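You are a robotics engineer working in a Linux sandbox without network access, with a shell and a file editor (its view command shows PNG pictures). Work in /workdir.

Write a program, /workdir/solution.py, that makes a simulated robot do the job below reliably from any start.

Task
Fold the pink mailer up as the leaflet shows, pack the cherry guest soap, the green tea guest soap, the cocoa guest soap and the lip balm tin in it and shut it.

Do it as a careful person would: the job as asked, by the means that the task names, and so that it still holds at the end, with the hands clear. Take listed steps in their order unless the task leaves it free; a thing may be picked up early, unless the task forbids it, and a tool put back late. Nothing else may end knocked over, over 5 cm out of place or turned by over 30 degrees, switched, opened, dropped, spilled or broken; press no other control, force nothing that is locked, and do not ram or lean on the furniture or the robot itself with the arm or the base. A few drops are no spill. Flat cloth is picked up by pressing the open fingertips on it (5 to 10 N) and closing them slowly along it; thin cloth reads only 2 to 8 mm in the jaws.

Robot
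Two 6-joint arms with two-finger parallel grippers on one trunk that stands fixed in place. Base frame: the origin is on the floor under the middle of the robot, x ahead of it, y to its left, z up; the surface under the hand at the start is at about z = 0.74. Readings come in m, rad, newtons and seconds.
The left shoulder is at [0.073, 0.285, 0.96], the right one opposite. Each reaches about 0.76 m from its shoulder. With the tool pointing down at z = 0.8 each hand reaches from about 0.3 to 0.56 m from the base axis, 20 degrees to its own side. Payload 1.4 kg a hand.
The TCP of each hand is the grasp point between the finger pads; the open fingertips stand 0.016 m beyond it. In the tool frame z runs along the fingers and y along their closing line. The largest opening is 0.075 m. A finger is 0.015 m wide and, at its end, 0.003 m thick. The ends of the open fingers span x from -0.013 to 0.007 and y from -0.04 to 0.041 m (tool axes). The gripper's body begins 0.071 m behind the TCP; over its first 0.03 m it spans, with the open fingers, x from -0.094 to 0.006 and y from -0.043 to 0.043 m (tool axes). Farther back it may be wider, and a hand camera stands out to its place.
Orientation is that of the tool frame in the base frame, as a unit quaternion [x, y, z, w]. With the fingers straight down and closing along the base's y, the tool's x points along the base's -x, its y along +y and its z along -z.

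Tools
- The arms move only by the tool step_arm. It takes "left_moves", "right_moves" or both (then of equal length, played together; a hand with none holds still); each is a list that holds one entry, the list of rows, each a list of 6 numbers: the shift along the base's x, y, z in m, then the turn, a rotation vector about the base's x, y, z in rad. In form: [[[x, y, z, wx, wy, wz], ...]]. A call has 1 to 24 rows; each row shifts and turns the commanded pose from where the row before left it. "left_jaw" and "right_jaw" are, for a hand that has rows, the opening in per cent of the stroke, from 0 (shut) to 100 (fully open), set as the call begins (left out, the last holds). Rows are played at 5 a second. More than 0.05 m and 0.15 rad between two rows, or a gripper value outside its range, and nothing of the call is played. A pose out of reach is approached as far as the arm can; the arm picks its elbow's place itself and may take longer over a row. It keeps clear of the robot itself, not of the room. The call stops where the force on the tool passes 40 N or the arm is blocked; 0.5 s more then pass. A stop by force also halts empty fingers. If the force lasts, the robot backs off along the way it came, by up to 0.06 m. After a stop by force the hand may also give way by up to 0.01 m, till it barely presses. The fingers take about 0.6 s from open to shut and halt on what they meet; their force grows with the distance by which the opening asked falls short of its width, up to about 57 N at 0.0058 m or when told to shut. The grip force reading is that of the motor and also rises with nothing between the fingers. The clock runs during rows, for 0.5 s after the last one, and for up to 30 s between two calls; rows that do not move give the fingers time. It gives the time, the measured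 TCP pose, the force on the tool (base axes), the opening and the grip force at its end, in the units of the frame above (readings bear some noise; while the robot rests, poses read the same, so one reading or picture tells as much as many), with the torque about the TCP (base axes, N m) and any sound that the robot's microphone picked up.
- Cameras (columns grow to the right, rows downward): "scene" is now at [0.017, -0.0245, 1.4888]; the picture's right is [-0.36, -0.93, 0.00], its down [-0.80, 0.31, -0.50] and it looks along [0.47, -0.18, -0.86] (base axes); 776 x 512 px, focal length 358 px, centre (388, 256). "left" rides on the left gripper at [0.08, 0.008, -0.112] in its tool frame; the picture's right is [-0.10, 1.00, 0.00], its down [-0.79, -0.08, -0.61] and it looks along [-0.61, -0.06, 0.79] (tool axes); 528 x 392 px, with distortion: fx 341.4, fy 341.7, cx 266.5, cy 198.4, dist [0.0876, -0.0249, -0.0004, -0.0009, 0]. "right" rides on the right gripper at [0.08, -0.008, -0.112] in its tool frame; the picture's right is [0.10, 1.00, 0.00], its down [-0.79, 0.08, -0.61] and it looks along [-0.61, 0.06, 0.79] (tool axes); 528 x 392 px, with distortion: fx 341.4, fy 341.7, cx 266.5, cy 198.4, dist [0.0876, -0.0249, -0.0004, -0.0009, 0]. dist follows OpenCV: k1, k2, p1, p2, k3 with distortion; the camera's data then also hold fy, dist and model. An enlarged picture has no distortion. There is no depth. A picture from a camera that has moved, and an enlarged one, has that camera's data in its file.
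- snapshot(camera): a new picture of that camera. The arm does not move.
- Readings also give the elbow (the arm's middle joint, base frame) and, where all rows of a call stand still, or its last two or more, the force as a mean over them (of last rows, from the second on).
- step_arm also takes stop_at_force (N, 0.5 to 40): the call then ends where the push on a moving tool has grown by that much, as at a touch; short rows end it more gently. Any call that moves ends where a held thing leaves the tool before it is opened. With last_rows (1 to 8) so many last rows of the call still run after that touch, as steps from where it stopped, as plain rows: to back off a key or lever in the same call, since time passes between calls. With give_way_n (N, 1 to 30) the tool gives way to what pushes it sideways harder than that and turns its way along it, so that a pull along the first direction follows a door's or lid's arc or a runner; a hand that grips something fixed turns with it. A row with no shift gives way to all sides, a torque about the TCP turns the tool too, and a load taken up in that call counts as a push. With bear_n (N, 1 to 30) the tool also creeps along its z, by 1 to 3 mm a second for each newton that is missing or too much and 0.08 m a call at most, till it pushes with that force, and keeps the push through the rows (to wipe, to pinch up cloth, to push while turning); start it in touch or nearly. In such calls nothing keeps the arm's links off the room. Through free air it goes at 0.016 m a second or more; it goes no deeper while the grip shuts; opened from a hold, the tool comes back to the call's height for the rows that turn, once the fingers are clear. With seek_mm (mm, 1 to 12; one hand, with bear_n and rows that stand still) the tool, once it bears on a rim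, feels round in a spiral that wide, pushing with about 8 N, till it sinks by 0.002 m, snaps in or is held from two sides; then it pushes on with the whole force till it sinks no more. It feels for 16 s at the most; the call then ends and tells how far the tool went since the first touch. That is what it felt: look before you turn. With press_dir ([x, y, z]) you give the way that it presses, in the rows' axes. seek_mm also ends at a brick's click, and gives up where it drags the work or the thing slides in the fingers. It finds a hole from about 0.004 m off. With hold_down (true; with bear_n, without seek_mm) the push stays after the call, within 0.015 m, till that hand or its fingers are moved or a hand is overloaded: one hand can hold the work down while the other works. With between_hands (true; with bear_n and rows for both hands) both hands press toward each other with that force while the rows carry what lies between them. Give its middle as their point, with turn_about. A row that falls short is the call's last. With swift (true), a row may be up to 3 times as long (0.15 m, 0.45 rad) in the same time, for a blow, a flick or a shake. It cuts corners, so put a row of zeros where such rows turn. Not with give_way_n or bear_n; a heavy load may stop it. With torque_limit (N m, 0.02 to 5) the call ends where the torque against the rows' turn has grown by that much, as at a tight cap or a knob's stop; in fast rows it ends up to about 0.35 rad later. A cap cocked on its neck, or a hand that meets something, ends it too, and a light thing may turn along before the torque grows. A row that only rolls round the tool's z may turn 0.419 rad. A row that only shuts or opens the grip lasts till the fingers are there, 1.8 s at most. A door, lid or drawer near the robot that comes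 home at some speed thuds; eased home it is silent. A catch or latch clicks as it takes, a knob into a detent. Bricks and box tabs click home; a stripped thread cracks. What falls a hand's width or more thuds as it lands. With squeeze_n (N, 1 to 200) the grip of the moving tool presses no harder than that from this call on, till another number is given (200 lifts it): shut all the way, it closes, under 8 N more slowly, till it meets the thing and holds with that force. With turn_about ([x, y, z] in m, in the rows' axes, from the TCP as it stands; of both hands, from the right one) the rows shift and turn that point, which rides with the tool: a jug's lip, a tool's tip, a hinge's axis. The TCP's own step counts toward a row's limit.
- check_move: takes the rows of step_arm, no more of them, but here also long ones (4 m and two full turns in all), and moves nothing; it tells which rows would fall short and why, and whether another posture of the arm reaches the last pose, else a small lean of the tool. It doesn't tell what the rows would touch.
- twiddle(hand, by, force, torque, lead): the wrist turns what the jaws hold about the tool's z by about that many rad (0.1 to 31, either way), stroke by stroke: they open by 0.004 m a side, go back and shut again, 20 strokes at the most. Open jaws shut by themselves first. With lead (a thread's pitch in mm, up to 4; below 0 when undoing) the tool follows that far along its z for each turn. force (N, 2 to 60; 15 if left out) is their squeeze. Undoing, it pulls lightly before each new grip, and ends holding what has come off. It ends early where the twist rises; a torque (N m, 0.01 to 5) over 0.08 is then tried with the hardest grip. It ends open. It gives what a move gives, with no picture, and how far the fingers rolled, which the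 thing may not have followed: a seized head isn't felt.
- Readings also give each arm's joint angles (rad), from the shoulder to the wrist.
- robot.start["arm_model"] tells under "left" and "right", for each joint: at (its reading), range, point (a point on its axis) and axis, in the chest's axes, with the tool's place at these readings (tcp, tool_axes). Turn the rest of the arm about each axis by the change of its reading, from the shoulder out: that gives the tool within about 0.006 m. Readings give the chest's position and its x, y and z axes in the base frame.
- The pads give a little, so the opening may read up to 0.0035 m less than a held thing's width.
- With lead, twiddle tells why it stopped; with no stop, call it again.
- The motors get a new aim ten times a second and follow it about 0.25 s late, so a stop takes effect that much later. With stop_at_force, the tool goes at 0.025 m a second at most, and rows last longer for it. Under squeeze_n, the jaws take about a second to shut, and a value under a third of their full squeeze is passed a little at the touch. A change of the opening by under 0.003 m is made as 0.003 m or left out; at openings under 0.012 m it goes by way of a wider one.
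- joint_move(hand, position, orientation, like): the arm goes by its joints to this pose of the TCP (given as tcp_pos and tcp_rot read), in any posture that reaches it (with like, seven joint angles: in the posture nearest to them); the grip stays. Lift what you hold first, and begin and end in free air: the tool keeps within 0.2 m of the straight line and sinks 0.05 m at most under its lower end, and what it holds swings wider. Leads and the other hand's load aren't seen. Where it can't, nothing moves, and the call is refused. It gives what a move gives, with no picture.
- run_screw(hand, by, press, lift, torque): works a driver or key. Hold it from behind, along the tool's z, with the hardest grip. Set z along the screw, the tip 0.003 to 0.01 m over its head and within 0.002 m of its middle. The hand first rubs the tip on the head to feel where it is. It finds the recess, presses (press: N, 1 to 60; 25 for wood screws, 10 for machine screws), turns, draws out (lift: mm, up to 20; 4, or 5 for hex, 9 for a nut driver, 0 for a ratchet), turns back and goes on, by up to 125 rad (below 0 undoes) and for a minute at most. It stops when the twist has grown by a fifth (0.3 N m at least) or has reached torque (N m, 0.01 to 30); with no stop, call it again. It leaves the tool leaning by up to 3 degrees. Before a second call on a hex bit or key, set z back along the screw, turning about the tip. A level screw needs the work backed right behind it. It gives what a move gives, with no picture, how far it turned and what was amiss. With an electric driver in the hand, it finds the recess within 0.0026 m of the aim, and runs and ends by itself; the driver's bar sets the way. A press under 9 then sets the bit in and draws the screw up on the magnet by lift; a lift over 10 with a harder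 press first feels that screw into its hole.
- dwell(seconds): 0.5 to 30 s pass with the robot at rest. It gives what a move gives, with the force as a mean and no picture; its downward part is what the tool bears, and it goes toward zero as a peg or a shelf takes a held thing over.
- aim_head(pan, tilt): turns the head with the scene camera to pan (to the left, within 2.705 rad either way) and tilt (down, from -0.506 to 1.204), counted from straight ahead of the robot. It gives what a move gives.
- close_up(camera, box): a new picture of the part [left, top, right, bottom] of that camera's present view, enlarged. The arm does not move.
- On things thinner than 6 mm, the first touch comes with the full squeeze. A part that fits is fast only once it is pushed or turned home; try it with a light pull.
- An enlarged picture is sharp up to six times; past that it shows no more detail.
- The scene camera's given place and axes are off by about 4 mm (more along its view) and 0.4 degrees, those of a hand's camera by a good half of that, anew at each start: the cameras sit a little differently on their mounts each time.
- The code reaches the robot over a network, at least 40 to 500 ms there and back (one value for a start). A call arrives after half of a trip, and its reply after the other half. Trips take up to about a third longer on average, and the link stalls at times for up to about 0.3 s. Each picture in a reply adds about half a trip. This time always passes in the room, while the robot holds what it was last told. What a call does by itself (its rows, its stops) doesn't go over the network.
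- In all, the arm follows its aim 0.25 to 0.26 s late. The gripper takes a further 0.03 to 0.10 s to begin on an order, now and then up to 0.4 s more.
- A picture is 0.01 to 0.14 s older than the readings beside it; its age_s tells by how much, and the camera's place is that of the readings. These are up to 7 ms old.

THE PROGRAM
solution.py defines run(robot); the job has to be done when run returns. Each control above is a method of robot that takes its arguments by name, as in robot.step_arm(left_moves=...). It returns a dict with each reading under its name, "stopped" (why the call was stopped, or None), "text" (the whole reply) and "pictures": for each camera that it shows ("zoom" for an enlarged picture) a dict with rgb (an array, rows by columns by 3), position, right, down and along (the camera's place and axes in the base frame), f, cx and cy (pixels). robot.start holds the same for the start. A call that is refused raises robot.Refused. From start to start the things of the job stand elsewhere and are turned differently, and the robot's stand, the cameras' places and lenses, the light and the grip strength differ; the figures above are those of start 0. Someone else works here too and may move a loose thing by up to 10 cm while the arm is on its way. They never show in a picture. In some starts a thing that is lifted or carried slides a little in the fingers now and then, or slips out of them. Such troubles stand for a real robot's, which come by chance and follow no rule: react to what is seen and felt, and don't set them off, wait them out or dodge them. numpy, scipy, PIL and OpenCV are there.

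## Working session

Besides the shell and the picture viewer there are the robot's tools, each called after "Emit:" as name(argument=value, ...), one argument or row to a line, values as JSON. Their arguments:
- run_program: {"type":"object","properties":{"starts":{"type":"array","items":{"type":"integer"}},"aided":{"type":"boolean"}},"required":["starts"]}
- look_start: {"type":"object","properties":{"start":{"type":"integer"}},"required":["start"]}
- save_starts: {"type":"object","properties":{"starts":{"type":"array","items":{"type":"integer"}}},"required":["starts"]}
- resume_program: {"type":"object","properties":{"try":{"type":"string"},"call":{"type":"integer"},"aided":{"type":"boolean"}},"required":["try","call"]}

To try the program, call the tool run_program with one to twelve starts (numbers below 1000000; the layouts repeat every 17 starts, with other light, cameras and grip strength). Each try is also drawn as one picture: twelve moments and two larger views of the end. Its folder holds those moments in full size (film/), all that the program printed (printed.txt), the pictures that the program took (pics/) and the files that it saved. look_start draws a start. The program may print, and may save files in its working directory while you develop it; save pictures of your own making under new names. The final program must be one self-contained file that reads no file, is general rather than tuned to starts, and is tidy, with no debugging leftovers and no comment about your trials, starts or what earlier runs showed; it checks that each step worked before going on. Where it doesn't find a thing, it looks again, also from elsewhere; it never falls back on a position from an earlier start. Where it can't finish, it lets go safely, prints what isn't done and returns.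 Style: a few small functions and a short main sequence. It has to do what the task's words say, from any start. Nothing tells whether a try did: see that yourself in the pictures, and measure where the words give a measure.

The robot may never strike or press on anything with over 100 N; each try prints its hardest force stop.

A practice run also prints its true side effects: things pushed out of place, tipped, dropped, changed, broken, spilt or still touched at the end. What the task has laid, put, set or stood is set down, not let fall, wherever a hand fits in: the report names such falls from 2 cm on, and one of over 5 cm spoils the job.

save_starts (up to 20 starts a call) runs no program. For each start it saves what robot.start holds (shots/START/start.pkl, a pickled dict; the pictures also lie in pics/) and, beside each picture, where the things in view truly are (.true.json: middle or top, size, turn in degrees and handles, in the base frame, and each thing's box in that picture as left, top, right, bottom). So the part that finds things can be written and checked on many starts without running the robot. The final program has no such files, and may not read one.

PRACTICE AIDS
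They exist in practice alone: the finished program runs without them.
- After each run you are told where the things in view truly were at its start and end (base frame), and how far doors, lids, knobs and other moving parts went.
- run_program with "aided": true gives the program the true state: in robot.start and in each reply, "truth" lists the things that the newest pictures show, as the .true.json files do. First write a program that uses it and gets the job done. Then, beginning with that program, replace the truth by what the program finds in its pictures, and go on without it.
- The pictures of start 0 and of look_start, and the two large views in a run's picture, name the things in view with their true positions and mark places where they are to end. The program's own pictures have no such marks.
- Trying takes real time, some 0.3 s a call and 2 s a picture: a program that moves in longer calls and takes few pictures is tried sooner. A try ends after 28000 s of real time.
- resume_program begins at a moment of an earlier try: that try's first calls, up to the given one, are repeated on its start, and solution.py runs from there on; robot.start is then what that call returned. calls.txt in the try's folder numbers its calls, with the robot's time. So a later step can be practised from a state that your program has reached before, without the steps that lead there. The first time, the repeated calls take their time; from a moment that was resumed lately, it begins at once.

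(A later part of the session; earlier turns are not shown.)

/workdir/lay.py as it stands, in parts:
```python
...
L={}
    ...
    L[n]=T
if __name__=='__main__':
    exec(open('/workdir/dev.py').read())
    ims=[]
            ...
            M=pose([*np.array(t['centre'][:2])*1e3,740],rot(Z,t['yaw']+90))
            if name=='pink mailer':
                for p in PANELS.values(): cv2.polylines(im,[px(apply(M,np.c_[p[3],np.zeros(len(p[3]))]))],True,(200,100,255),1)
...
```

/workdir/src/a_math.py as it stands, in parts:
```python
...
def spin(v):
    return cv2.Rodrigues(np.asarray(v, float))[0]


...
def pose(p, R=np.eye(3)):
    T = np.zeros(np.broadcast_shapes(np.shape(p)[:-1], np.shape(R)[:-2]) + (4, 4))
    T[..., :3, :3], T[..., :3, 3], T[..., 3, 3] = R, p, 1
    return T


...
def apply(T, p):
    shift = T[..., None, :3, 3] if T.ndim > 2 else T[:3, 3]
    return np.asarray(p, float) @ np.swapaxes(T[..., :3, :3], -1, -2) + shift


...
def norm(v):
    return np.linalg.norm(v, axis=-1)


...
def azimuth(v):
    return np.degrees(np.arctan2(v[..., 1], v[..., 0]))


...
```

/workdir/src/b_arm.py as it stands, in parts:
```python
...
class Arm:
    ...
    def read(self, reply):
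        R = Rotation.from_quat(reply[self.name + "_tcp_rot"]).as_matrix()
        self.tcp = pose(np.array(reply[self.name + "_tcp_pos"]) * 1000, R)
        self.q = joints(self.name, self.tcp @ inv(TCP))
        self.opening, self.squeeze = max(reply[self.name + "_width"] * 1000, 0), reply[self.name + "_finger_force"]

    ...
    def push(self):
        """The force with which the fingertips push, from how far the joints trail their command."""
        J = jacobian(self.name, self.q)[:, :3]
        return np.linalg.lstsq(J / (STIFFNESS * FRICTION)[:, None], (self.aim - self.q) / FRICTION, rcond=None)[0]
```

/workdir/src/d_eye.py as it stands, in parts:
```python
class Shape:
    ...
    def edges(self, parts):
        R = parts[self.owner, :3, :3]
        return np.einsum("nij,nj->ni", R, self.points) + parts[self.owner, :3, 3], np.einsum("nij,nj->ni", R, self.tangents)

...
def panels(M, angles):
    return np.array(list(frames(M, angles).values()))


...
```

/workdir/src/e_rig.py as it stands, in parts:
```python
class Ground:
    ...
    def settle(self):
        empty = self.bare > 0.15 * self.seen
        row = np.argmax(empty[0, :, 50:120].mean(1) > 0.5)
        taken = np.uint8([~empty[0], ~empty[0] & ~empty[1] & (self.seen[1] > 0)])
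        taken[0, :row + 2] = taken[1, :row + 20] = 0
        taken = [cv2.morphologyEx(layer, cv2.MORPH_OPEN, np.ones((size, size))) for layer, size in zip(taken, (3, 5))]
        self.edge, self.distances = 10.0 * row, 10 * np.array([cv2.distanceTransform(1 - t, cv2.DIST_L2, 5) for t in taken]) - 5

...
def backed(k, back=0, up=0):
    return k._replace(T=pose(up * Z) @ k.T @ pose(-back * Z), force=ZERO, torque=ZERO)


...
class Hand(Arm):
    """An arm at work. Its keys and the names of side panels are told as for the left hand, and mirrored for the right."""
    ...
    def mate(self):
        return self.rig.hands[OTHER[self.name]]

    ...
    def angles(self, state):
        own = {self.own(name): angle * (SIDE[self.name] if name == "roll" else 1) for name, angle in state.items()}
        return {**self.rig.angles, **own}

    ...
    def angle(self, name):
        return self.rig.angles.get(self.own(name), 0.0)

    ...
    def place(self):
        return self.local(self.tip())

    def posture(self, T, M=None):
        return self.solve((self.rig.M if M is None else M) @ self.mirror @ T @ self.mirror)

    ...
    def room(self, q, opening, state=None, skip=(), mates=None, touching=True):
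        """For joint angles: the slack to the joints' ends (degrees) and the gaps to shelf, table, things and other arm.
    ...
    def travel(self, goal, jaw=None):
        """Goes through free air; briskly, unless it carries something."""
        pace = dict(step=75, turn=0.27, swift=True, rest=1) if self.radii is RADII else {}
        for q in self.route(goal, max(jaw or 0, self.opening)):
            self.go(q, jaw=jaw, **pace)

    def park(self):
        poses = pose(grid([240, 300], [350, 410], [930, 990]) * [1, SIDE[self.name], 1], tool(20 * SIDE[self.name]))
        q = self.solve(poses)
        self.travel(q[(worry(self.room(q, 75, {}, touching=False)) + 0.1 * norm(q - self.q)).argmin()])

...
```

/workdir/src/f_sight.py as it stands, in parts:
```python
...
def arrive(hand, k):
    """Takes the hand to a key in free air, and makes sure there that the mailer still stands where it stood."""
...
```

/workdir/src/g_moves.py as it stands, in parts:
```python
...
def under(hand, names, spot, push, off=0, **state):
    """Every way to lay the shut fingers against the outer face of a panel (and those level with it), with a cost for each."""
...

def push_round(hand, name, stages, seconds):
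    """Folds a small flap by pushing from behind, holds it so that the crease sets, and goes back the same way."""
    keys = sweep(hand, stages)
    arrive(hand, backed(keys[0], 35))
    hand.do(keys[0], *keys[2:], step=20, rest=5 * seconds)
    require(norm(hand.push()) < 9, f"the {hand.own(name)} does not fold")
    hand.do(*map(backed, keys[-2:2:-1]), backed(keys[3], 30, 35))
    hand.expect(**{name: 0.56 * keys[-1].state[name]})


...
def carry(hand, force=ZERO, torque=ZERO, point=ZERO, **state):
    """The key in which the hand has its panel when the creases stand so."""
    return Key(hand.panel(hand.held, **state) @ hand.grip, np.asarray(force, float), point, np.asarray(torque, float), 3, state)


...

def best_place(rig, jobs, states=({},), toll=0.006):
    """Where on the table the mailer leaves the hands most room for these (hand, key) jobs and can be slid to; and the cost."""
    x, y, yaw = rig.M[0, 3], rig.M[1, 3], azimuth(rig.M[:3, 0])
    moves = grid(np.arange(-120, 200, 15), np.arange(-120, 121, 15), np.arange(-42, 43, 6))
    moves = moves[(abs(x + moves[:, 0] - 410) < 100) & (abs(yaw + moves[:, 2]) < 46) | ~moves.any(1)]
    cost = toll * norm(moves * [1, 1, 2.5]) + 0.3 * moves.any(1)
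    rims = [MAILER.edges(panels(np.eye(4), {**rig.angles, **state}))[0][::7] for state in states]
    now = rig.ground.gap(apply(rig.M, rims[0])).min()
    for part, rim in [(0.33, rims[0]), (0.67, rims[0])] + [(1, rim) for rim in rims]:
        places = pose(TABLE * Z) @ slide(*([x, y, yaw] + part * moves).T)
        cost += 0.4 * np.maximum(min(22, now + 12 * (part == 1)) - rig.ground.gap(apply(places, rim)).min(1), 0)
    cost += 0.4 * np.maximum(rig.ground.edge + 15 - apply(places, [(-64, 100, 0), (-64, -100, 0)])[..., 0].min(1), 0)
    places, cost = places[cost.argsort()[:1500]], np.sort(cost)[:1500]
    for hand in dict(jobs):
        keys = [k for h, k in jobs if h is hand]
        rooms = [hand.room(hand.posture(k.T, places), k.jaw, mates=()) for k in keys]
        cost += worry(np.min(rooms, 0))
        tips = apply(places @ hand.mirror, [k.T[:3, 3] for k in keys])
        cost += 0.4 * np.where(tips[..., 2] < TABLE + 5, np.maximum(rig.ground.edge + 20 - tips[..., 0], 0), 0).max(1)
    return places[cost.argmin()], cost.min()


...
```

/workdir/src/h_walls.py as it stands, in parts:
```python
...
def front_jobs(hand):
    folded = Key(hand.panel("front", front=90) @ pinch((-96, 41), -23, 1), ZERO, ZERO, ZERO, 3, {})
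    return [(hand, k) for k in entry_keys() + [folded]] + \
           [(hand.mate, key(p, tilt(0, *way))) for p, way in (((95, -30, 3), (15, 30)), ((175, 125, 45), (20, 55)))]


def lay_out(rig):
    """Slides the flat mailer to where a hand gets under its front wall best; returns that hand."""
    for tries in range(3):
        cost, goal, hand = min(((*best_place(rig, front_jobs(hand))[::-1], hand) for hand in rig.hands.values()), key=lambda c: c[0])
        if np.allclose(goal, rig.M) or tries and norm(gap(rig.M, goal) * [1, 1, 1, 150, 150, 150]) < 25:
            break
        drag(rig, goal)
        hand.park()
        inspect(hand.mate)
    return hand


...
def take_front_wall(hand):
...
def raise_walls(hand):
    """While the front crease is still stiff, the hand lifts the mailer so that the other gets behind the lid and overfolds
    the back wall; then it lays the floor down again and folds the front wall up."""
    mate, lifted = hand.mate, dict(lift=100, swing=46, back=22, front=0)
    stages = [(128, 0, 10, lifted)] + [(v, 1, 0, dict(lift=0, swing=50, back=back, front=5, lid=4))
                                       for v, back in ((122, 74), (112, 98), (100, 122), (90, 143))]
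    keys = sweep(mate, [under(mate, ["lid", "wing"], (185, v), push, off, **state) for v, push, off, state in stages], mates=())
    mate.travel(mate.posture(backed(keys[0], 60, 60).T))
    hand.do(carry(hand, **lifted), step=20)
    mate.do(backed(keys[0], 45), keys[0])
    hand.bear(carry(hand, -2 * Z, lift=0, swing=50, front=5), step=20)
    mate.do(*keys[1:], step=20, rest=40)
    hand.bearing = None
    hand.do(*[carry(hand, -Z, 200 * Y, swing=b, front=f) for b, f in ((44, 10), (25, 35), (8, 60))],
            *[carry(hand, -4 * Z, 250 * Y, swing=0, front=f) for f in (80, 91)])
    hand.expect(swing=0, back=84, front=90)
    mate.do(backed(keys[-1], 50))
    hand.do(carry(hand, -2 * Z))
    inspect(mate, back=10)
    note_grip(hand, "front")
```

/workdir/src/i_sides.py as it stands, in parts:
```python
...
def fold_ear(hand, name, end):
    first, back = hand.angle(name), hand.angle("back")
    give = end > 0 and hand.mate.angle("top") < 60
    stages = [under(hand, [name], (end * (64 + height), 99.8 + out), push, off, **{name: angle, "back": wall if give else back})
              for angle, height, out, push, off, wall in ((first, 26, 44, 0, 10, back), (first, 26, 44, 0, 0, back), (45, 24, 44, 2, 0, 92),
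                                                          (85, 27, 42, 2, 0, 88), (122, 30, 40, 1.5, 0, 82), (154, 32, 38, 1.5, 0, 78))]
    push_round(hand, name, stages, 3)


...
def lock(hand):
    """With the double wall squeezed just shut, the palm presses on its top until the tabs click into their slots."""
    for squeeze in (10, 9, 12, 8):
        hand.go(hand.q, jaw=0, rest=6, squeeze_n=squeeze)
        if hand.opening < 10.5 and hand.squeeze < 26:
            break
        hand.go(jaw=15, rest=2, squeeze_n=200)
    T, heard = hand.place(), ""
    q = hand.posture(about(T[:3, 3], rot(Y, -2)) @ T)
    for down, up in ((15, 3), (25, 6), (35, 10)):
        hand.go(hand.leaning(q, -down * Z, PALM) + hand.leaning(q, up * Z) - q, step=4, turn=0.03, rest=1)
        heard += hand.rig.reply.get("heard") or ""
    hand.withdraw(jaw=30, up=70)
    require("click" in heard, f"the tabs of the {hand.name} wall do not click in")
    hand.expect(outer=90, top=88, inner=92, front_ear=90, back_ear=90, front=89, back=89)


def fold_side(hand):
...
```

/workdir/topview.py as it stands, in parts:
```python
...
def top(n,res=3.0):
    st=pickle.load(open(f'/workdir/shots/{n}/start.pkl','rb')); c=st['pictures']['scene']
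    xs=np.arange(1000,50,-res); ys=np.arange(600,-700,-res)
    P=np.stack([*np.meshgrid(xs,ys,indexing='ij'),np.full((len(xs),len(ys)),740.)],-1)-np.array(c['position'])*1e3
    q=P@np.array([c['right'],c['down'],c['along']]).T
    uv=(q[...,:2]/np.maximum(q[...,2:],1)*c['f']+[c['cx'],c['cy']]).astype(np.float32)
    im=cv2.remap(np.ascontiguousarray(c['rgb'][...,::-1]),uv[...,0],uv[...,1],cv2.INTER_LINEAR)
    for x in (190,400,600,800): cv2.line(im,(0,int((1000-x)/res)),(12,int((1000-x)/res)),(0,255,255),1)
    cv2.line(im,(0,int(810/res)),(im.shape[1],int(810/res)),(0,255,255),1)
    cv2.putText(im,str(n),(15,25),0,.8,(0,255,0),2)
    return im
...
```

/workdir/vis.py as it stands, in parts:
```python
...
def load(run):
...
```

```bash
cd /workdir && cat > src/z_main.py <<'E'


def fold_walls(rig):
    hand = lay_out(rig)
    take_front_wall(hand)
    raise_walls(hand)


def fold_next_side(rig):
    fold_side(min(rig.hands.values(), key=lambda hand: (hand.angle("top") > 60, hand.held is not None)))
E
cat > dev.py <<'E'
import glob,pickle,os,copy,time,sys,traceback,inspect as _ins
for _f in sorted(glob.glob('/workdir/src/*.py')): exec(compile(open(_f).read(),_f,'exec'))
np.set_printoptions(precision=1,suppress=True,linewidth=220)
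SN={'front':'F','back':'B','lid':'L','tuck':'T'}
for _h in SIDE:
    for _a,_b in (('outer','o'),('top','t'),('inner','i'),('front_ear','fe'),('back_ear','be'),('wing','w')): SN[f'{_h}_{_a}']=_h[0]+_b
def tname(n):
    n=n[12:].replace(' wall','').replace('lid wing','wing'); return 'tuck' if 'tuck' in n else n.replace(' ','_')
def xyy(M): return np.array([M[0,3],M[1,3],azimuth(M[:3,0])])
def iv(v): return '['+' '.join(f'{x:.0f}' for x in v)+']'
class D: log=sys.stdout; n=0; rig=None; seen={}; shown={}; mt=None; lastmt=None; items={}; t0=time.time(); gauge=np.zeros(3); states={}
def P(*a): print(*a,file=D.log,flush=True)
def caller():
    fr=[f.name for f in traceback.extract_stack() if '/src/' in f.filename and f.name not in ('send','play','go','do','bear','<lambda>','<listcomp>')]
    return '/'.join(fr[-2:])
def truth(r):
    for t in r.get('truth') or []:
        if t['name']=='pink mailer': D.mt=(round(t['centre'][0]*1e3),round(t['centre'][1]*1e3),round(t['yaw']+90),round(t['tilt']))
        elif 'now' in t: D.seen[tname(t['name'])]=t['now']
        elif ('soap' in t['name'] or 'tin' in t['name'] or 'board' in t['name']) and 'centre' in t and 'goal' not in t['name']: D.items[t['name']]=(*np.round(np.array(t['centre'])*1e3),t['yaw']+90,t['tilt'])
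def changes():
    c={k:v for k,v in D.seen.items() if abs(v-D.shown.get(k,0))>1.4}; D.shown.update(c)
    o=' '.join(f'{SN.get(k,k)}={v:.0f}' for k,v in c.items())
    if D.mt and (D.lastmt is None or max(abs(np.array(D.mt)-D.lastmt))>1): o+=f' M{iv(D.mt)}'; D.lastmt=D.mt
    for k,v in D.items.items():
        if k in D.shown and max(abs(np.array(v)-D.shown[k]))>3: o+=f' {k[:5]}{iv(v)}'; D.shown[k]=v
        D.shown.setdefault(k,v)
    return o
class Spy:
    def __init__(s,robot): s.robot,s.start,s.Refused=robot,robot.start,robot.Refused; truth(s.start)
    def __getattr__(s,k):
        def f(**kw):
            D.n+=1; r=getattr(s.robot,k)(**kw); truth(r); return r
        return f
_send=Rig.send
def send(s,aims,**kw):
    r=_send(s,aims,**kw); c=changes(); who=caller()
    if 'travel' in who and not c and not r: return r
    o=f'{D.n} {who} '
    for i,h in enumerate(aims):
        F=(h.push()@(s.M@h.mirror)[:3,:3])
        if i==0 or h.bearing is None: o+=f"{h.name[0]}{iv(h.place()[:3,3])}P{iv(F)}"+(f"w{h.opening:.1f}/{h.squeeze:.0f} " if 1<h.opening<72 else ' ')
    P(o+c+(f' STOP {r[:200]}' if r else '')+(f" [{s.reply['heard']}]" if s.reply.get('heard') else '')); return r
Rig.send=send
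_track=track
def track(rig,views,loose={}):
    global fit
    f0=fit; res=[]
    def spyfit(*a): r=f0(*a); res.append(f'{r[2]}/{r[3]:.2f}'); return r
    fit=spyfit; before=xyy(rig.M)
    try: ok=_track(rig,views,loose)
    finally: fit=f0
    err=xyy(rig.M)-np.array(D.mt[:3])-D.gauge if D.mt else 0
    bad=' '.join(f'{SN[k]}{rig.angles.get(k,0):.0f}({v:.0f})' for k,v in D.seen.items() if abs(rig.angles.get(k,0)-v)>5 or k in loose)
    P(f'{D.n} track {"" if ok else "FAIL"}',*res,'moved',iv(xyy(rig.M)-before),'err',err,bad,changes())
    pickle.dump((before,rig.M,rig.angles,dict(D.seen),D.mt,D.gauge,loose,[(v.picture,v.C,v.balls) for v in views]),open(f'track{D.n:03d}.pkl','wb'))
    return ok
_choose=Hand.choose
def ways(h,k):
    R=k.T[:3,:3]; return f"{np.degrees(np.arccos(-R[2,2])):.0f}>{azimuth(R[:,2]):.0f}"
def choose(s,keys,cost=0,**kw):
    r=_choose(s,keys,cost,**kw); m=np.min([s.room(s.posture(k.T),k.jaw,k.state,**kw) for k in r[0]],0)
    P(f'   choose {s.name[0]} {caller()} {r[2]:.1f}',ways(s,r[0][0]),iv(m)); return r
Hand.choose=choose
_sweep=sweep
def sweep(h,stages,**kw):
    ks=_sweep(h,stages,**kw); P('   sweep',h.name[0],*[ways(h,k) for k in ks],iv(np.min([h.room(h.posture(k.T),k.jaw,k.state,**kw) for k in ks],0))); return ks
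_best=best_place
def best_place(rig,jobs,*a,**kw):
    M,c=_best(rig,jobs,*a,**kw)
    P('   place',jobs[0][0].name[0],iv(xyy(rig.M)),'->',iv(xyy(M)),f'{c:.1f}',*[iv(np.min([h.room(h.posture(k.T,M),k.jaw,mates=()) for g,k in jobs if g is h],0)[:4]) for h in dict(jobs)],f'rim {rig.ground.gap(apply(M,MAILER.edges(panels(np.eye(4),rig.angles))[0])).min():.0f}'); return M,c
def snapshot(rig):
    return copy.deepcopy(({k:v for k,v in vars(rig).items() if k not in ('robot','reply','hands','ground')},vars(rig.ground),{n:{k:v for k,v in vars(h).items() if k not in ('rig','radii')} for n,h in rig.hands.items()},D.gauge))
def restore(rig,st):
    vars(rig).update(st[0]); vars(rig.ground).update(st[1]); D.gauge=st[3]
    for n,h in rig.hands.items(): vars(h).update(st[2][n]); h.read(rig.reply)
def mark(rig,name):
    D.states[D.n]=snapshot(rig); pickle.dump(D.states,open('states.pkl','wb')); P(f'=== {D.n} {name} t={rig.reply["clock"]:.0f} real={time.time()-D.t0:.0f}')
def marked(name):
    f=globals()[name]
    def g(a,*b,**kw):
        rig=a if isinstance(a,Rig) else a.rig; mark(rig,name+('' if a is rig else ' '+a.name)); return f(a,*b,**kw)
    globals()[name]=g
_survey=survey
def survey(rig):
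    log=D.log; D.log=open('survey.txt','a')
    try: _survey(rig)
    finally: D.log=log
    D.gauge=xyy(rig.M)-D.mt[:3] if D.mt else D.gauge; P('gauge',D.gauge,'edge',rig.ground.edge)
    cv2.imwrite('ground.png',np.uint8(np.clip(np.dstack([rig.ground.distances[0]*4+40*(rig.ground.distances[0]>0),rig.ground.distances[1]*4+40*(rig.ground.distances[1]>0),rig.ground.seen[0]*20]),0,255))[::-1,::-1])
for _n in 'survey lay_out take_front_wall raise_walls hold_box fold_ear raise_flap roll_over lock pack fold_wing fold_tuck shut_lid'.split():
    if _n in globals(): marked(_n)
def session(robot,steps,resume=None):
    D.log=open('log.txt','w'); rig=D.rig=Rig(Spy(robot))
    if resume: D.n=resume[1]; restore(rig,pickle.load(open(f'/workdir/runs/{resume[0]}/states.pkl','rb'))[resume[1]])
    try:
        steps(rig); mark(rig,'END')
    except Exception as e:
        P('FAILED',repr(e),'' if isinstance(e,Trouble) else traceback.format_exc()[-900:],' '.join(f.name for f in traceback.extract_tb(e.__traceback__) if '/src/' in f.filename)); mark(rig,'FAILED')
E
cat > mock.py <<'E'
exec(open('/workdir/dev.py').read())
from lay import L
class Mock:
    class Refused(Exception): pass
    def __init__(s,n):
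        s.start=pickle.load(open(f'/workdir/shots/{n}/start.pkl','rb')); s.r=dict(s.start); s.r['stopped']=None
        s.T={h:pose(s.r[h+'_tcp_pos'],Rotation.from_quat(s.r[h+'_tcp_rot']).as_matrix()) for h in SIDE}
    def step_arm(s,**kw):
        r=s.r=dict(s.r); k=3 if kw.get('swift') else 1; assert len({len(kw[h+'_moves'][0]) for h in SIDE if h+'_moves' in kw})==1
        for h in SIDE:
            if h+'_moves' not in kw: continue
            rows=np.array(kw[h+'_moves'][0]); assert len(rows)<=24 and norm(rows[:,:3]).max()<.05*k and norm(rows[:,3:]).max()<.15*k,rows
            for w in rows: s.T[h]=pose(s.T[h][:3,3]+w[:3],spin(w[3:])@s.T[h][:3,:3])
            r[h+'_tcp_pos']=s.T[h][:3,3]; r[h+'_tcp_rot']=Rotation.from_matrix(s.T[h][:3,:3]).as_quat()
            if h+'_jaw' in kw: r[h+'_width']=max(kw[h+'_jaw']*.00075,.002)
        r['clock']+=len(rows)*.2+.8; r['heard']='click' if 'lock' in caller() else None; return r
def world(n):
    os.makedirs('/tmp/off',exist_ok=True); os.chdir('/tmp/off')
    rig=Rig(Spy(Mock(n))); T=L[n]; t=T['pink mailer']; rig.M=pose([*np.array(t['centre'][:2])*1e3,740],rot(Z,t['yaw']+90))
    g=rig.ground; g.seen[:]=1; g.bare[:]=1; C=g.CELLS
    edge=MAILER.edges(panels(rig.M,{}))[0][:,0].min()-30; g.bare[:,C[...,0]<edge]=0
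    for a,b in (('cherry guest soap','green tea guest soap'),('cocoa guest soap','lip balm tin')):
        if a in T and b in T:
            B=pose((np.array(T[a]['centre'])+T[b]['centre'])*500,rot(Z,T[a]['yaw']+90)); p=apply(inv(B),C); g.bare[0][(abs(p[...,0])<103)&(abs(p[...,1])<43)]=0
    g.bare[:,(C[...,0]>rig.M[0,3]+300)&(C[...,1]>rig.M[1,3]+230)]=0; g.settle()
    rig.true={k:pose(np.array(v['centre'])*1e3,rot(Z,v['yaw']+90)) for k,v in T.items() if 'soap' in k or 'tin' in k}
    return rig
look=lambda *a,**k:None
def track(rig,v,loose={}): rig.reply['clock']+=.8; return True
_lean=Arm.leaning
def leaning(s,q,*a,**k):
    r=_lean(s,q,*a,**k)
    if q.ndim>1: return r
    if (r<LOW).any() or (r>HIGH).any(): P('   ! leaned out of range',caller(),np.degrees(np.minimum(r-LOW,HIGH-r)))
    return q
Arm.leaning=leaning
def send(s,aims,**kw):
    r=_send(s,aims,**kw)
    for h,path in aims.items():
        m=h.room(np.array(path),h.opening).min(0)
        if (m<[3,8,3,2,10]).any(): P('   ! tight',h.name,caller(),iv(m))
    return r
Rig.send=send
def mark(rig,name): pass
if __name__=='__main__':
    quiet=len(sys.argv)>3
    if quiet: Hand.choose=_choose; sweep=_sweep
    for n in map(int,sys.argv[1:]):
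        rig=world(n); P('#####',n); t0=time.time()
        try:
            for h in rig.hands.values(): h.park()
            for step in MOCK if 'MOCK' in globals() else (fold_walls,fold_next_side,fold_next_side): step(rig)
        except Trouble as e: P('FAILED',e,' '.join(f.name for f in traceback.extract_tb(e.__traceback__)))
        P(f'   sim {rig.reply["clock"]:.0f} cpu {time.time()-t0:.1f}')
E
python3 mock.py 14 5
```

```text
##### 14
   place l [412 -109 -19] -> [427 -94 -19] 0.6 [33 61 21 102] [40 216 28 36] rim 25
   place r [412 -109 -19] -> [442 -64 17] 1.2 [15 64 21 63] [35 232 28 35] rim 23
   choose l lay_out/drag 0.4 30>-40 [16 248 27 24 99]
   choose r lay_out/drag 0.1 20>-100 [44 254 31 28 99]
   place l [427 -94 -19] -> [427 -94 -19] 0.1 [33 61 21 102] [40 216 28 36] rim 25
   place r [427 -94 -19] -> [442 -64 17] 1.2 [15 64 21 63] [35 232 28 35] rim 23
   choose r take_front_wall/pin_back_wall 0.0 30>-100 [38 268 31 28 72]
   sweep r 60>-60 70>-80 70>-80 60>-100 50>-120 [15 201 29 3 99]
   ! tight right fold_walls/raise_walls [2 265 111 88 99]
   place r [427 -94 -19] -> [442 -94 -13] 0.5 [35 65 26 19] [52 178 60 107] rim 25
   sweep r 40>-80 40>-80 40>-80 40>-80 40>-80 40>-100 [30 93 28 10 83]
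   sweep r 60>-80 60>-80 50>-80 50>-80 50>-80 50>-60 [29 150 29 10 68]
   choose r hold_box/take 0.0 35>-89 [46 150 65 30 99]
   place l [442 -94 -13] -> [442 -94 -13] 0.1 [36 146 26 19] [38 148 64 83] rim 45
   sweep l 50>-60 50>-60 50>-60 50>-60 50>-60 60>-80 [33 107 36 10 98]
   sweep l 70>-60 70>-60 60>-60 60>-60 60>-60 60>-60 [32 191 18 10 97]
   sim 235 cpu 4.8
##### 5
   place l [294 -122 0] -> [384 -137 -36] 1.2 [36 51 21 44] [41 120 28 42] rim 57
   place r [294 -122 0] -> [414 -137 18] 3.7 [9 38 21 57] [25 204 28 12] rim 25
   choose l lay_out/drag 0.8 50>-20 [37 71 17 14 99]
   choose r lay_out/drag 0.1 20>-100 [46 141 31 31 99]
   place l [384 -137 -36] -> [384 -137 -36] 0.2 [36 51 21 44] [41 120 28 42] rim 57
   place r [384 -137 -36] -> [324 -122 -24] 43.3 [9 -20 21 177] [7 133 28 4] rim 15
   choose r take_front_wall/pin_back_wall 0.0 10>-120 [40 257 35 32 86]
   sweep r 60>-60 70>-80 70>-100 60>-120 70>-120 [18 76 30 3 99]
   ! tight right fold_walls/raise_walls [2 126 103 78 99]
   place r [384 -137 -36] -> [429 -107 -12] 0.9 [32 57 26 29] [53 165 60 64] rim 31
   sweep r 40>-80 40>-80 40>-80 40>-80 40>-80 40>-100 [30 84 26 10 83]
   sweep r 70>-60 70>-60 60>-60 60>-60 60>-60 60>-60 [28 106 16 10 83]
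   choose r hold_box/take 0.0 35>-89 [42 139 65 30 99]
   place l [429 -107 -12] -> [429 -137 -6] 0.5 [37 119 26 25] [41 145 64 83] rim 31
   sweep l 60>-60 60>-60 60>-60 60>-60 60>-60 70>-80 [34 52 27 10 98]
   sweep l 60>-40 70>-60 60>-60 60>-60 60>-60 60>-60 [34 157 19 9 97]
   sim 238 cpu 5.1
```

```bash
cd /workdir && python3 - <<'E'
p='/workdir/src/g_moves.py'; s=open(p).read()
s=s.replace("def best_place(rig, jobs, states=({},), toll=0.006):","def best_place(rig, jobs, effort=0.3):")
s=s.replace("cost = toll * norm(moves * [1, 1, 2.5]) + 0.3 * moves.any(1)","cost = 0.006 * norm(moves * [1, 1, 2.5]) + effort * moves.any(1)")
s=s.replace('''    rims = [MAILER.edges(panels(np.eye(4), {**rig.angles, **state}))[0][::7] for state in states]
    now = rig.ground.gap(apply(rig.M, rims[0])).min()
    for part, rim in [(0.33, rims[0]), (0.67, rims[0])] + [(1, rim) for rim in rims]:
''','''    rim = MAILER.edges(panels(np.eye(4), rig.angles))[0][::7]
    now = rig.ground.gap(apply(rig.M, rim)).min()
    for part in (0.33, 0.67, 1):
''')
s=s.replace('''def push_round(hand, name, stages, seconds):
    """Folds a small flap by pushing from behind, holds it so that the crease sets, and goes back the same way."""
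    keys = sweep(hand, stages)
    arrive(hand, backed(keys[0], 35))
    hand.do(keys[0], *keys[2:], step=20, rest=5 * seconds)
''','''def push_round(hand, name, stages, seconds):
    """Folds a small flap by pushing from behind, holds it so that the crease sets, and goes back the same way."""
    keys = sweep(hand, [(backed(stages[0][0], 35), stages[0][1]), *stages])
    arrive(hand, keys[0])
    hand.do(*keys[1:], step=20, rest=5 * seconds)
''')
open(p,'w').write(s)
p='/workdir/src/i_sides.py'; s=open(p).read()
s=s.replace("((first, 26, 44, 0, 10, back), (first, 26, 44, 0, 0, back), (45, 24, 44, 2, 0, 92),","((first, 26, 44, 0, 9, back), (first + 20, 25, 44, 2, 0, back + 5), (55, 24, 44, 2, 0, 92),")
open(p,'w').write(s)
p='/workdir/src/h_walls.py'; s=open(p).read()
s=s.replace("best_place(rig, front_jobs(hand))[::-1]","best_place(rig, front_jobs(hand), 1.0)[::-1]")
a=s.index("    stages = [(128, 0, 10, lifted)]"); b=s.index("    hand.do(carry(hand, **lifted)")
s=s[:a]+'''    stages = [under(mate, ["lid", "wing"], (185, v), push, off, **state) for v, push, off, state in (
        (128, 0, 10, lifted), *((v, 1, 0, dict(swing=50, back=back, lid=4)) for v, back in ((122, 74), (112, 98), (100, 122), (90, 143))),
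        (125, 0, 25, dict(swing=0, back=88)))]
    outside, inside, *keys, clear = sweep(mate, [(backed(stages[0][0], 40), stages[0][1]), *stages], mates=())
    mate.travel(mate.posture(backed(outside, 10, 30).T))
'''+s[b:]
s=s.replace("mate.do(backed(keys[0], 45), keys[0])","mate.do(outside, inside)").replace("mate.do(*keys[1:], step=20, rest=40)","mate.do(*keys, step=20, rest=40)").replace("mate.do(backed(keys[-1], 50))","mate.do(clear)")
s=s.replace("carry(hand, -2 * Z, lift=0, swing=50, front=5)","carry(hand, -2 * Z, swing=50, front=5)")
open(p,'w').write(s)
E
python3 mock.py 0 1 2 3 4 5 6 7 8 9 10 11 12 13 14 15 16 | awk '{printf "%s%s", $0, "\n"}' | cut -c1-130
```

```text
##### 0
   place l [461 -183 -6] -> [446 -168 -12] 1.3 [26 69 21 57] [34 238 28 101] rim 25
   place r [461 -183 -6] -> [416 -153 18] 13.3 [4 46 21 70] [16 206 28 35] rim 5
   place l [446 -168 -12] -> [446 -168 -12] 0.2 [26 69 21 57] [34 238 28 101] rim 25
   place r [446 -168 -12] -> [416 -153 18] 13.3 [4 46 21 70] [16 206 28 35] rim 5
   place r [446 -168 -12] -> [446 -168 -12] 0.2 [31 78 26 20] [31 182 60 73] rim 25
   place l [446 -168 -12] -> [446 -168 -12] 0.1 [37 148 26 19] [41 153 64 100] rim 25
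   sim 241 cpu 5.0
##### 1
   place l [461 47 22] -> [461 2 -2] 1.8 [25 60 21 140] [24 257 28 47] rim 25
   place r [461 47 22] -> [461 47 22] 0.1 [32 91 21 70] [46 236 28 35] rim 45
   place l [461 47 22] -> [461 47 22] 0.2 [30 40 26 26] [36 202 60 101] rim 45
   place r [461 47 22] -> [461 62 10] 0.5 [36 159 26 27] [46 171 64 95] rim 75
   sim 214 cpu 4.2
##### 2
   place l [305 -45 -18] -> [395 -75 -36] 1.8 [28 62 21 75] [36 122 28 35] rim 25
   place r [305 -45 -18] -> [395 -15 18] 3.6 [10 28 21 70] [50 185 28 38] rim 23
   place l [395 -75 -36] -> [395 -75 -36] 0.2 [28 62 21 75] [36 122 28 35] rim 25
   place r [395 -75 -36] -> [380 -15 6] 26.8 [9 -0 21 113] [43 174 28 2] rim 17
   place r [395 -75 -36] -> [455 0 -18] 1.1 [33 53 26 22] [36 194 60 60] rim 17
   place l [455 0 -18] -> [470 -60 0] 0.9 [36 150 26 20] [44 197 64 49] rim 65
   sim 242 cpu 5.1
##### 3
   place l [432 -198 16] -> [417 -183 -14] 1.7 [29 44 21 104] [33 208 28 41] rim 17
   place r [432 -198 16] -> [402 -168 16] 12.7 [2 29 21 65] [13 192 28 34] rim 15
   place l [417 -183 -14] -> [417 -183 -14] 0.3 [29 44 21 104] [33 208 28 41] rim 17
   place r [417 -183 -14] -> [402 -168 16] 12.9 [2 29 21 65] [13 192 28 34] rim 15
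   place r [417 -183 -14] -> [417 -183 -14] 0.3 [24 46 26 19] [35 154 60 90] rim 17
   place l [417 -183 -14] -> [417 -183 -14] 0.1 [37 123 26 19] [33 121 64 93] rim 17
   sim 234 cpu 5.2
##### 4
   place l [362 -65 -26] -> [407 -80 -32] 1.5 [29 65 21 47] [45 154 28 36] rim 25
   place r [362 -65 -26] -> [467 -65 16] 7.1 [20 83 21 52] [20 249 28 22] rim 25
   place l [407 -80 -32] -> [407 -80 -32] 0.2 [29 65 21 47] [45 154 28 36] rim 25
   place r [407 -80 -32] -> [452 -65 10] 7.1 [14 61 21 60] [21 244 28 12] rim 17
   place r [407 -80 -32] -> [437 -50 -14] 0.8 [35 55 26 20] [51 174 60 77] rim 37
   place l [437 -50 -14] -> [437 -50 -14] 0.1 [29 143 26 35] [39 141 64 96] rim 45
   sim 234 cpu 5.0
##### 5
   place l [294 -122 0] -> [384 -137 -36] 1.9 [36 51 21 44] [41 120 28 42] rim 57
   place r [294 -122 0] -> [414 -137 18] 4.4 [9 38 21 57] [25 204 28 12] rim 25
   place l [384 -137 -36] -> [384 -137 -36] 0.2 [36 51 21 44] [41 120 28 42] rim 57
   place r [384 -137 -36] -> [324 -122 -24] 44.0 [9 -20 21 177] [7 133 28 4] rim 15
   place r [384 -137 -36] -> [429 -107 -12] 0.9 [32 57 26 29] [53 165 60 64] rim 31
   place l [429 -107 -12] -> [429 -137 -6] 0.5 [37 119 26 25] [41 145 64 83] rim 31
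   sim 242 cpu 5.8
##### 6
   place l [466 -187 -2] -> [451 -187 -14] 1.5 [14 75 21 66] [34 242 28 37] rim 25
   place r [466 -187 -2] -> [406 -157 16] 16.9 [6 28 21 87] [17 196 28 35] rim 5
   place l [451 -187 -14] -> [451 -187 -14] 0.3 [14 75 21 66] [34 242 28 37] rim 25
   place r [451 -187 -14] -> [406 -157 16] 17.0 [6 28 21 87] [17 196 28 35] rim 5
   ! tight right fold_walls/raise_walls [13 253 22 -4 99]
   place r [451 -187 -14] -> [451 -187 -14] 0.3 [30 77 26 20] [19 187 60 79] rim 25
   place l [451 -187 -14] -> [451 -187 -14] 0.1 [37 157 26 19] [42 155 64 96] rim 35
   sim 239 cpu 4.7
##### 7
   place l [300 -36 -20] -> [405 -51 -32] 1.9 [25 63 21 66] [42 148 28 41] rim 45
   place r [300 -36 -20] -> [420 -21 22] 2.3 [16 59 21 75] [53 206 28 32] rim 17
   place l [405 -51 -32] -> [405 -51 -32] 0.2 [25 63 21 66] [42 148 28 41] rim 45
   place r [405 -51 -32] -> [390 -21 10] 7.7 [8 13 21 86] [46 182 28 12] rim 27
   place r [405 -51 -32] -> [420 -21 -8] 0.8 [36 70 26 27] [55 155 60 86] rim 25
   place l [420 -21 -8] -> [420 -21 -8] 0.1 [36 114 26 19] [40 133 64 110] rim 25
   sim 235 cpu 5.3
##### 8
   place l [317 -68 5] -> [422 -98 -19] 1.9 [33 56 21 50] [40 211 28 75] rim 23
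   place r [317 -68 5] -> [422 -98 23] 2.5 [12 61 21 57] [40 204 28 46] rim 17
   place l [422 -98 -19] -> [422 -98 -19] 0.2 [33 56 21 50] [40 211 28 75] rim 23
   place r [422 -98 -19] -> [437 -128 17] 2.5 [13 55 21 47] [14 227 28 17] rim 45
   place r [422 -98 -19] -> [437 -98 -13] 0.6 [33 60 26 20] [52 173 60 67] rim 17
   place l [437 -98 -13] -> [437 -128 -7] 0.6 [37 129 26 22] [42 152 64 63] rim 45
   sim 238 cpu 5.1
##### 9
   place l [384 -77 22] -> [414 -92 -2] 1.7 [37 26 21 117] [35 210 28 46] rim 15
   place r [384 -77 22] -> [429 -92 22] 1.6 [15 64 21 100] [38 215 28 35] rim 17
   place l [429 -92 22] -> [444 -107 -8] 1.6 [41 61 21 94] [36 237 28 36] rim 25
   place r [429 -92 22] -> [429 -92 22] 0.3 [15 64 21 100] [38 215 28 35] rim 17
   place l [429 -92 22] -> [429 -107 10] 0.6 [38 68 26 22] [29 164 60 107] rim 27
   place r [429 -107 10] -> [429 -92 -2] 0.6 [33 105 26 26] [53 159 64 64] rim 45
   sim 240 cpu 4.7
##### 10
   place l [471 -100 -24] -> [471 -100 -24] 0.1 [35 105 21 43] [43 241 28 44] rim 31
   place r [471 -100 -24] -> [426 -130 18] 5.8 [11 49 21 62] [21 216 28 44] rim 35
   place r [471 -100 -24] -> [471 -100 -24] 0.2 [33 41 26 26] [36 213 60 72] rim 31
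   place l [471 -100 -24] -> [471 -130 -12] 0.7 [36 173 26 20] [45 178 64 91] rim 35
   sim 216 cpu 3.7
##### 11
   place l [396 -42 -25] -> [396 -42 -25] 0.4 [19 40 21 52] [48 171 28 35] rim 25
   place r [396 -42 -25] -> [441 -27 5] 1.9 [16 53 21 78] [32 235 28 32] rim 25
   place r [396 -42 -25] -> [411 -42 -7] 0.7 [34 66 26 19] [56 145 60 86] rim 25
   place l [411 -42 -7] -> [411 -42 -7] 0.1 [36 103 26 19] [37 126 64 75] rim 35
   sim 214 cpu 4.2
##### 12
   place l [326 39 -43] -> [401 24 -31] 1.8 [17 57 21 43] [40 143 28 50] rim 47
   place r [326 39 -43] -> [431 -21 -7] 7.3 [21 28 21 72] [12 231 28 4] rim 17
   place l [401 24 -31] -> [401 24 -31] 0.3 [17 57 21 43] [40 143 28 50] rim 47
   place r [401 24 -31] -> [401 9 11] 2.1 [14 25 21 58] [43 193 28 26] rim 23
   place r [401 24 -31] -> [446 39 -13] 0.7 [38 69 26 26] [37 182 60 70] rim 17
   place l [446 39 -13] -> [446 24 -7] 0.5 [29 138 26 27] [52 161 64 98] rim 27
   sim 240 cpu 4.9
##### 13
   place l [373 -160 4] -> [418 -160 -8] 1.6 [35 39 21 65] [33 211 28 101] rim 39
   place r [373 -160 4] -> [418 -145 16] 4.2 [8 36 21 79] [16 208 28 44] rim 25
   place l [418 -160 -8] -> [418 -160 -8] 0.2 [35 39 21 65] [33 211 28 101] rim 39
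   place r [418 -160 -8] -> [418 -145 16] 4.3 [8 36 21 79] [16 208 28 44] rim 25
   place r [418 -160 -8] -> [418 -160 -8] 0.2 [27 73 26 20] [45 153 60 87] rim 39
   place l [418 -160 -8] -> [418 -160 -8] 0.1 [38 112 26 19] [38 131 64 93] rim 39
   sim 238 cpu 5.0
##### 14
   place l [412 -109 -19] -> [427 -94 -19] 1.3 [33 61 21 102] [40 216 28 36] rim 25
   place r [412 -109 -19] -> [442 -64 17] 1.9 [15 64 21 63] [35 232 28 35] rim 23
   place l [427 -94 -19] -> [427 -94 -19] 0.1 [33 61 21 102] [40 216 28 36] rim 25
   place r [427 -94 -19] -> [442 -64 17] 1.9 [15 64 21 63] [35 232 28 35] rim 23
   place r [427 -94 -19] -> [442 -94 -13] 0.5 [35 65 26 19] [52 178 60 107] rim 25
   place l [442 -94 -13] -> [442 -94 -13] 0.1 [36 146 26 19] [38 148 64 83] rim 45
   sim 240 cpu 4.5
##### 15
   place l [446 -94 28] -> [446 -94 -8] 1.6 [38 63 21 123] [37 239 28 52] rim 25
   place r [446 -94 28] -> [446 -79 22] 1.4 [18 81 21 52] [34 228 28 47] rim 35
   place l [446 -79 22] -> [446 -79 -8] 1.6 [35 62 21 106] [37 239 28 57] rim 35
   place r [446 -79 22] -> [446 -79 22] 0.3 [18 81 21 52] [34 228 28 47] rim 35
   place l [446 -79 22] -> [446 -79 22] 0.5 [21 25 26 29] [17 187 60 86] rim 35
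   ! tight left fold_side/roll_over [42 121 35 180 7]
   ! tight right fold_side/roll_over [26 187 60 112 7]
   ! tight left fold_side/roll_over [42 121 30 186 4]
   ! tight right fold_side/roll_over [26 187 60 112 4]
   ! tight left fold_side/roll_over [42 121 27 187 3]
   ! tight right fold_side/roll_over [26 187 60 112 3]
   ! tight left fold_side/roll_over [42 118 26 191 6]
   ! tight right fold_side/roll_over [26 187 60 112 8]
   ! tight left fold_side/lock [42 118 26 195 8]
   ! tight left fold_side/lock [40 118 20 197 5]
   ! tight left fold_side/lock [40 118 20 197 5]
   ! tight left fold_side/lock [40 118 20 197 5]
   ! tight left lock/withdraw [40 118 20 197 5]
   ! tight left lock/withdraw [40 118 20 185 5]
   ! tight left lock/withdraw [40 117 20 185 5]
   place r [446 -79 22] -> [431 -34 4] 0.7 [35 118 26 27] [51 151 64 81] rim 85
   sim 240 cpu 4.8
##### 16
   place l [442 -138 -4] -> [442 -138 -4] 0.2 [35 52 21 131] [25 237 28 47] rim 25
   place r [442 -138 -4] -> [457 -108 20] 1.9 [14 85 21 70] [15 236 28 34] rim 23
   ! tight right fold_walls/raise_walls [9 259 10 2 99]
   place r [442 -138 -4] -> [442 -138 -4] 0.2 [24 114 26 19] [46 175 60 109] rim 25
   place l [442 -138 -4] -> [442 -138 -4] 0.1 [38 129 26 19] [41 162 64 76] rim 37
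   sim 213 cpu 4.4
```

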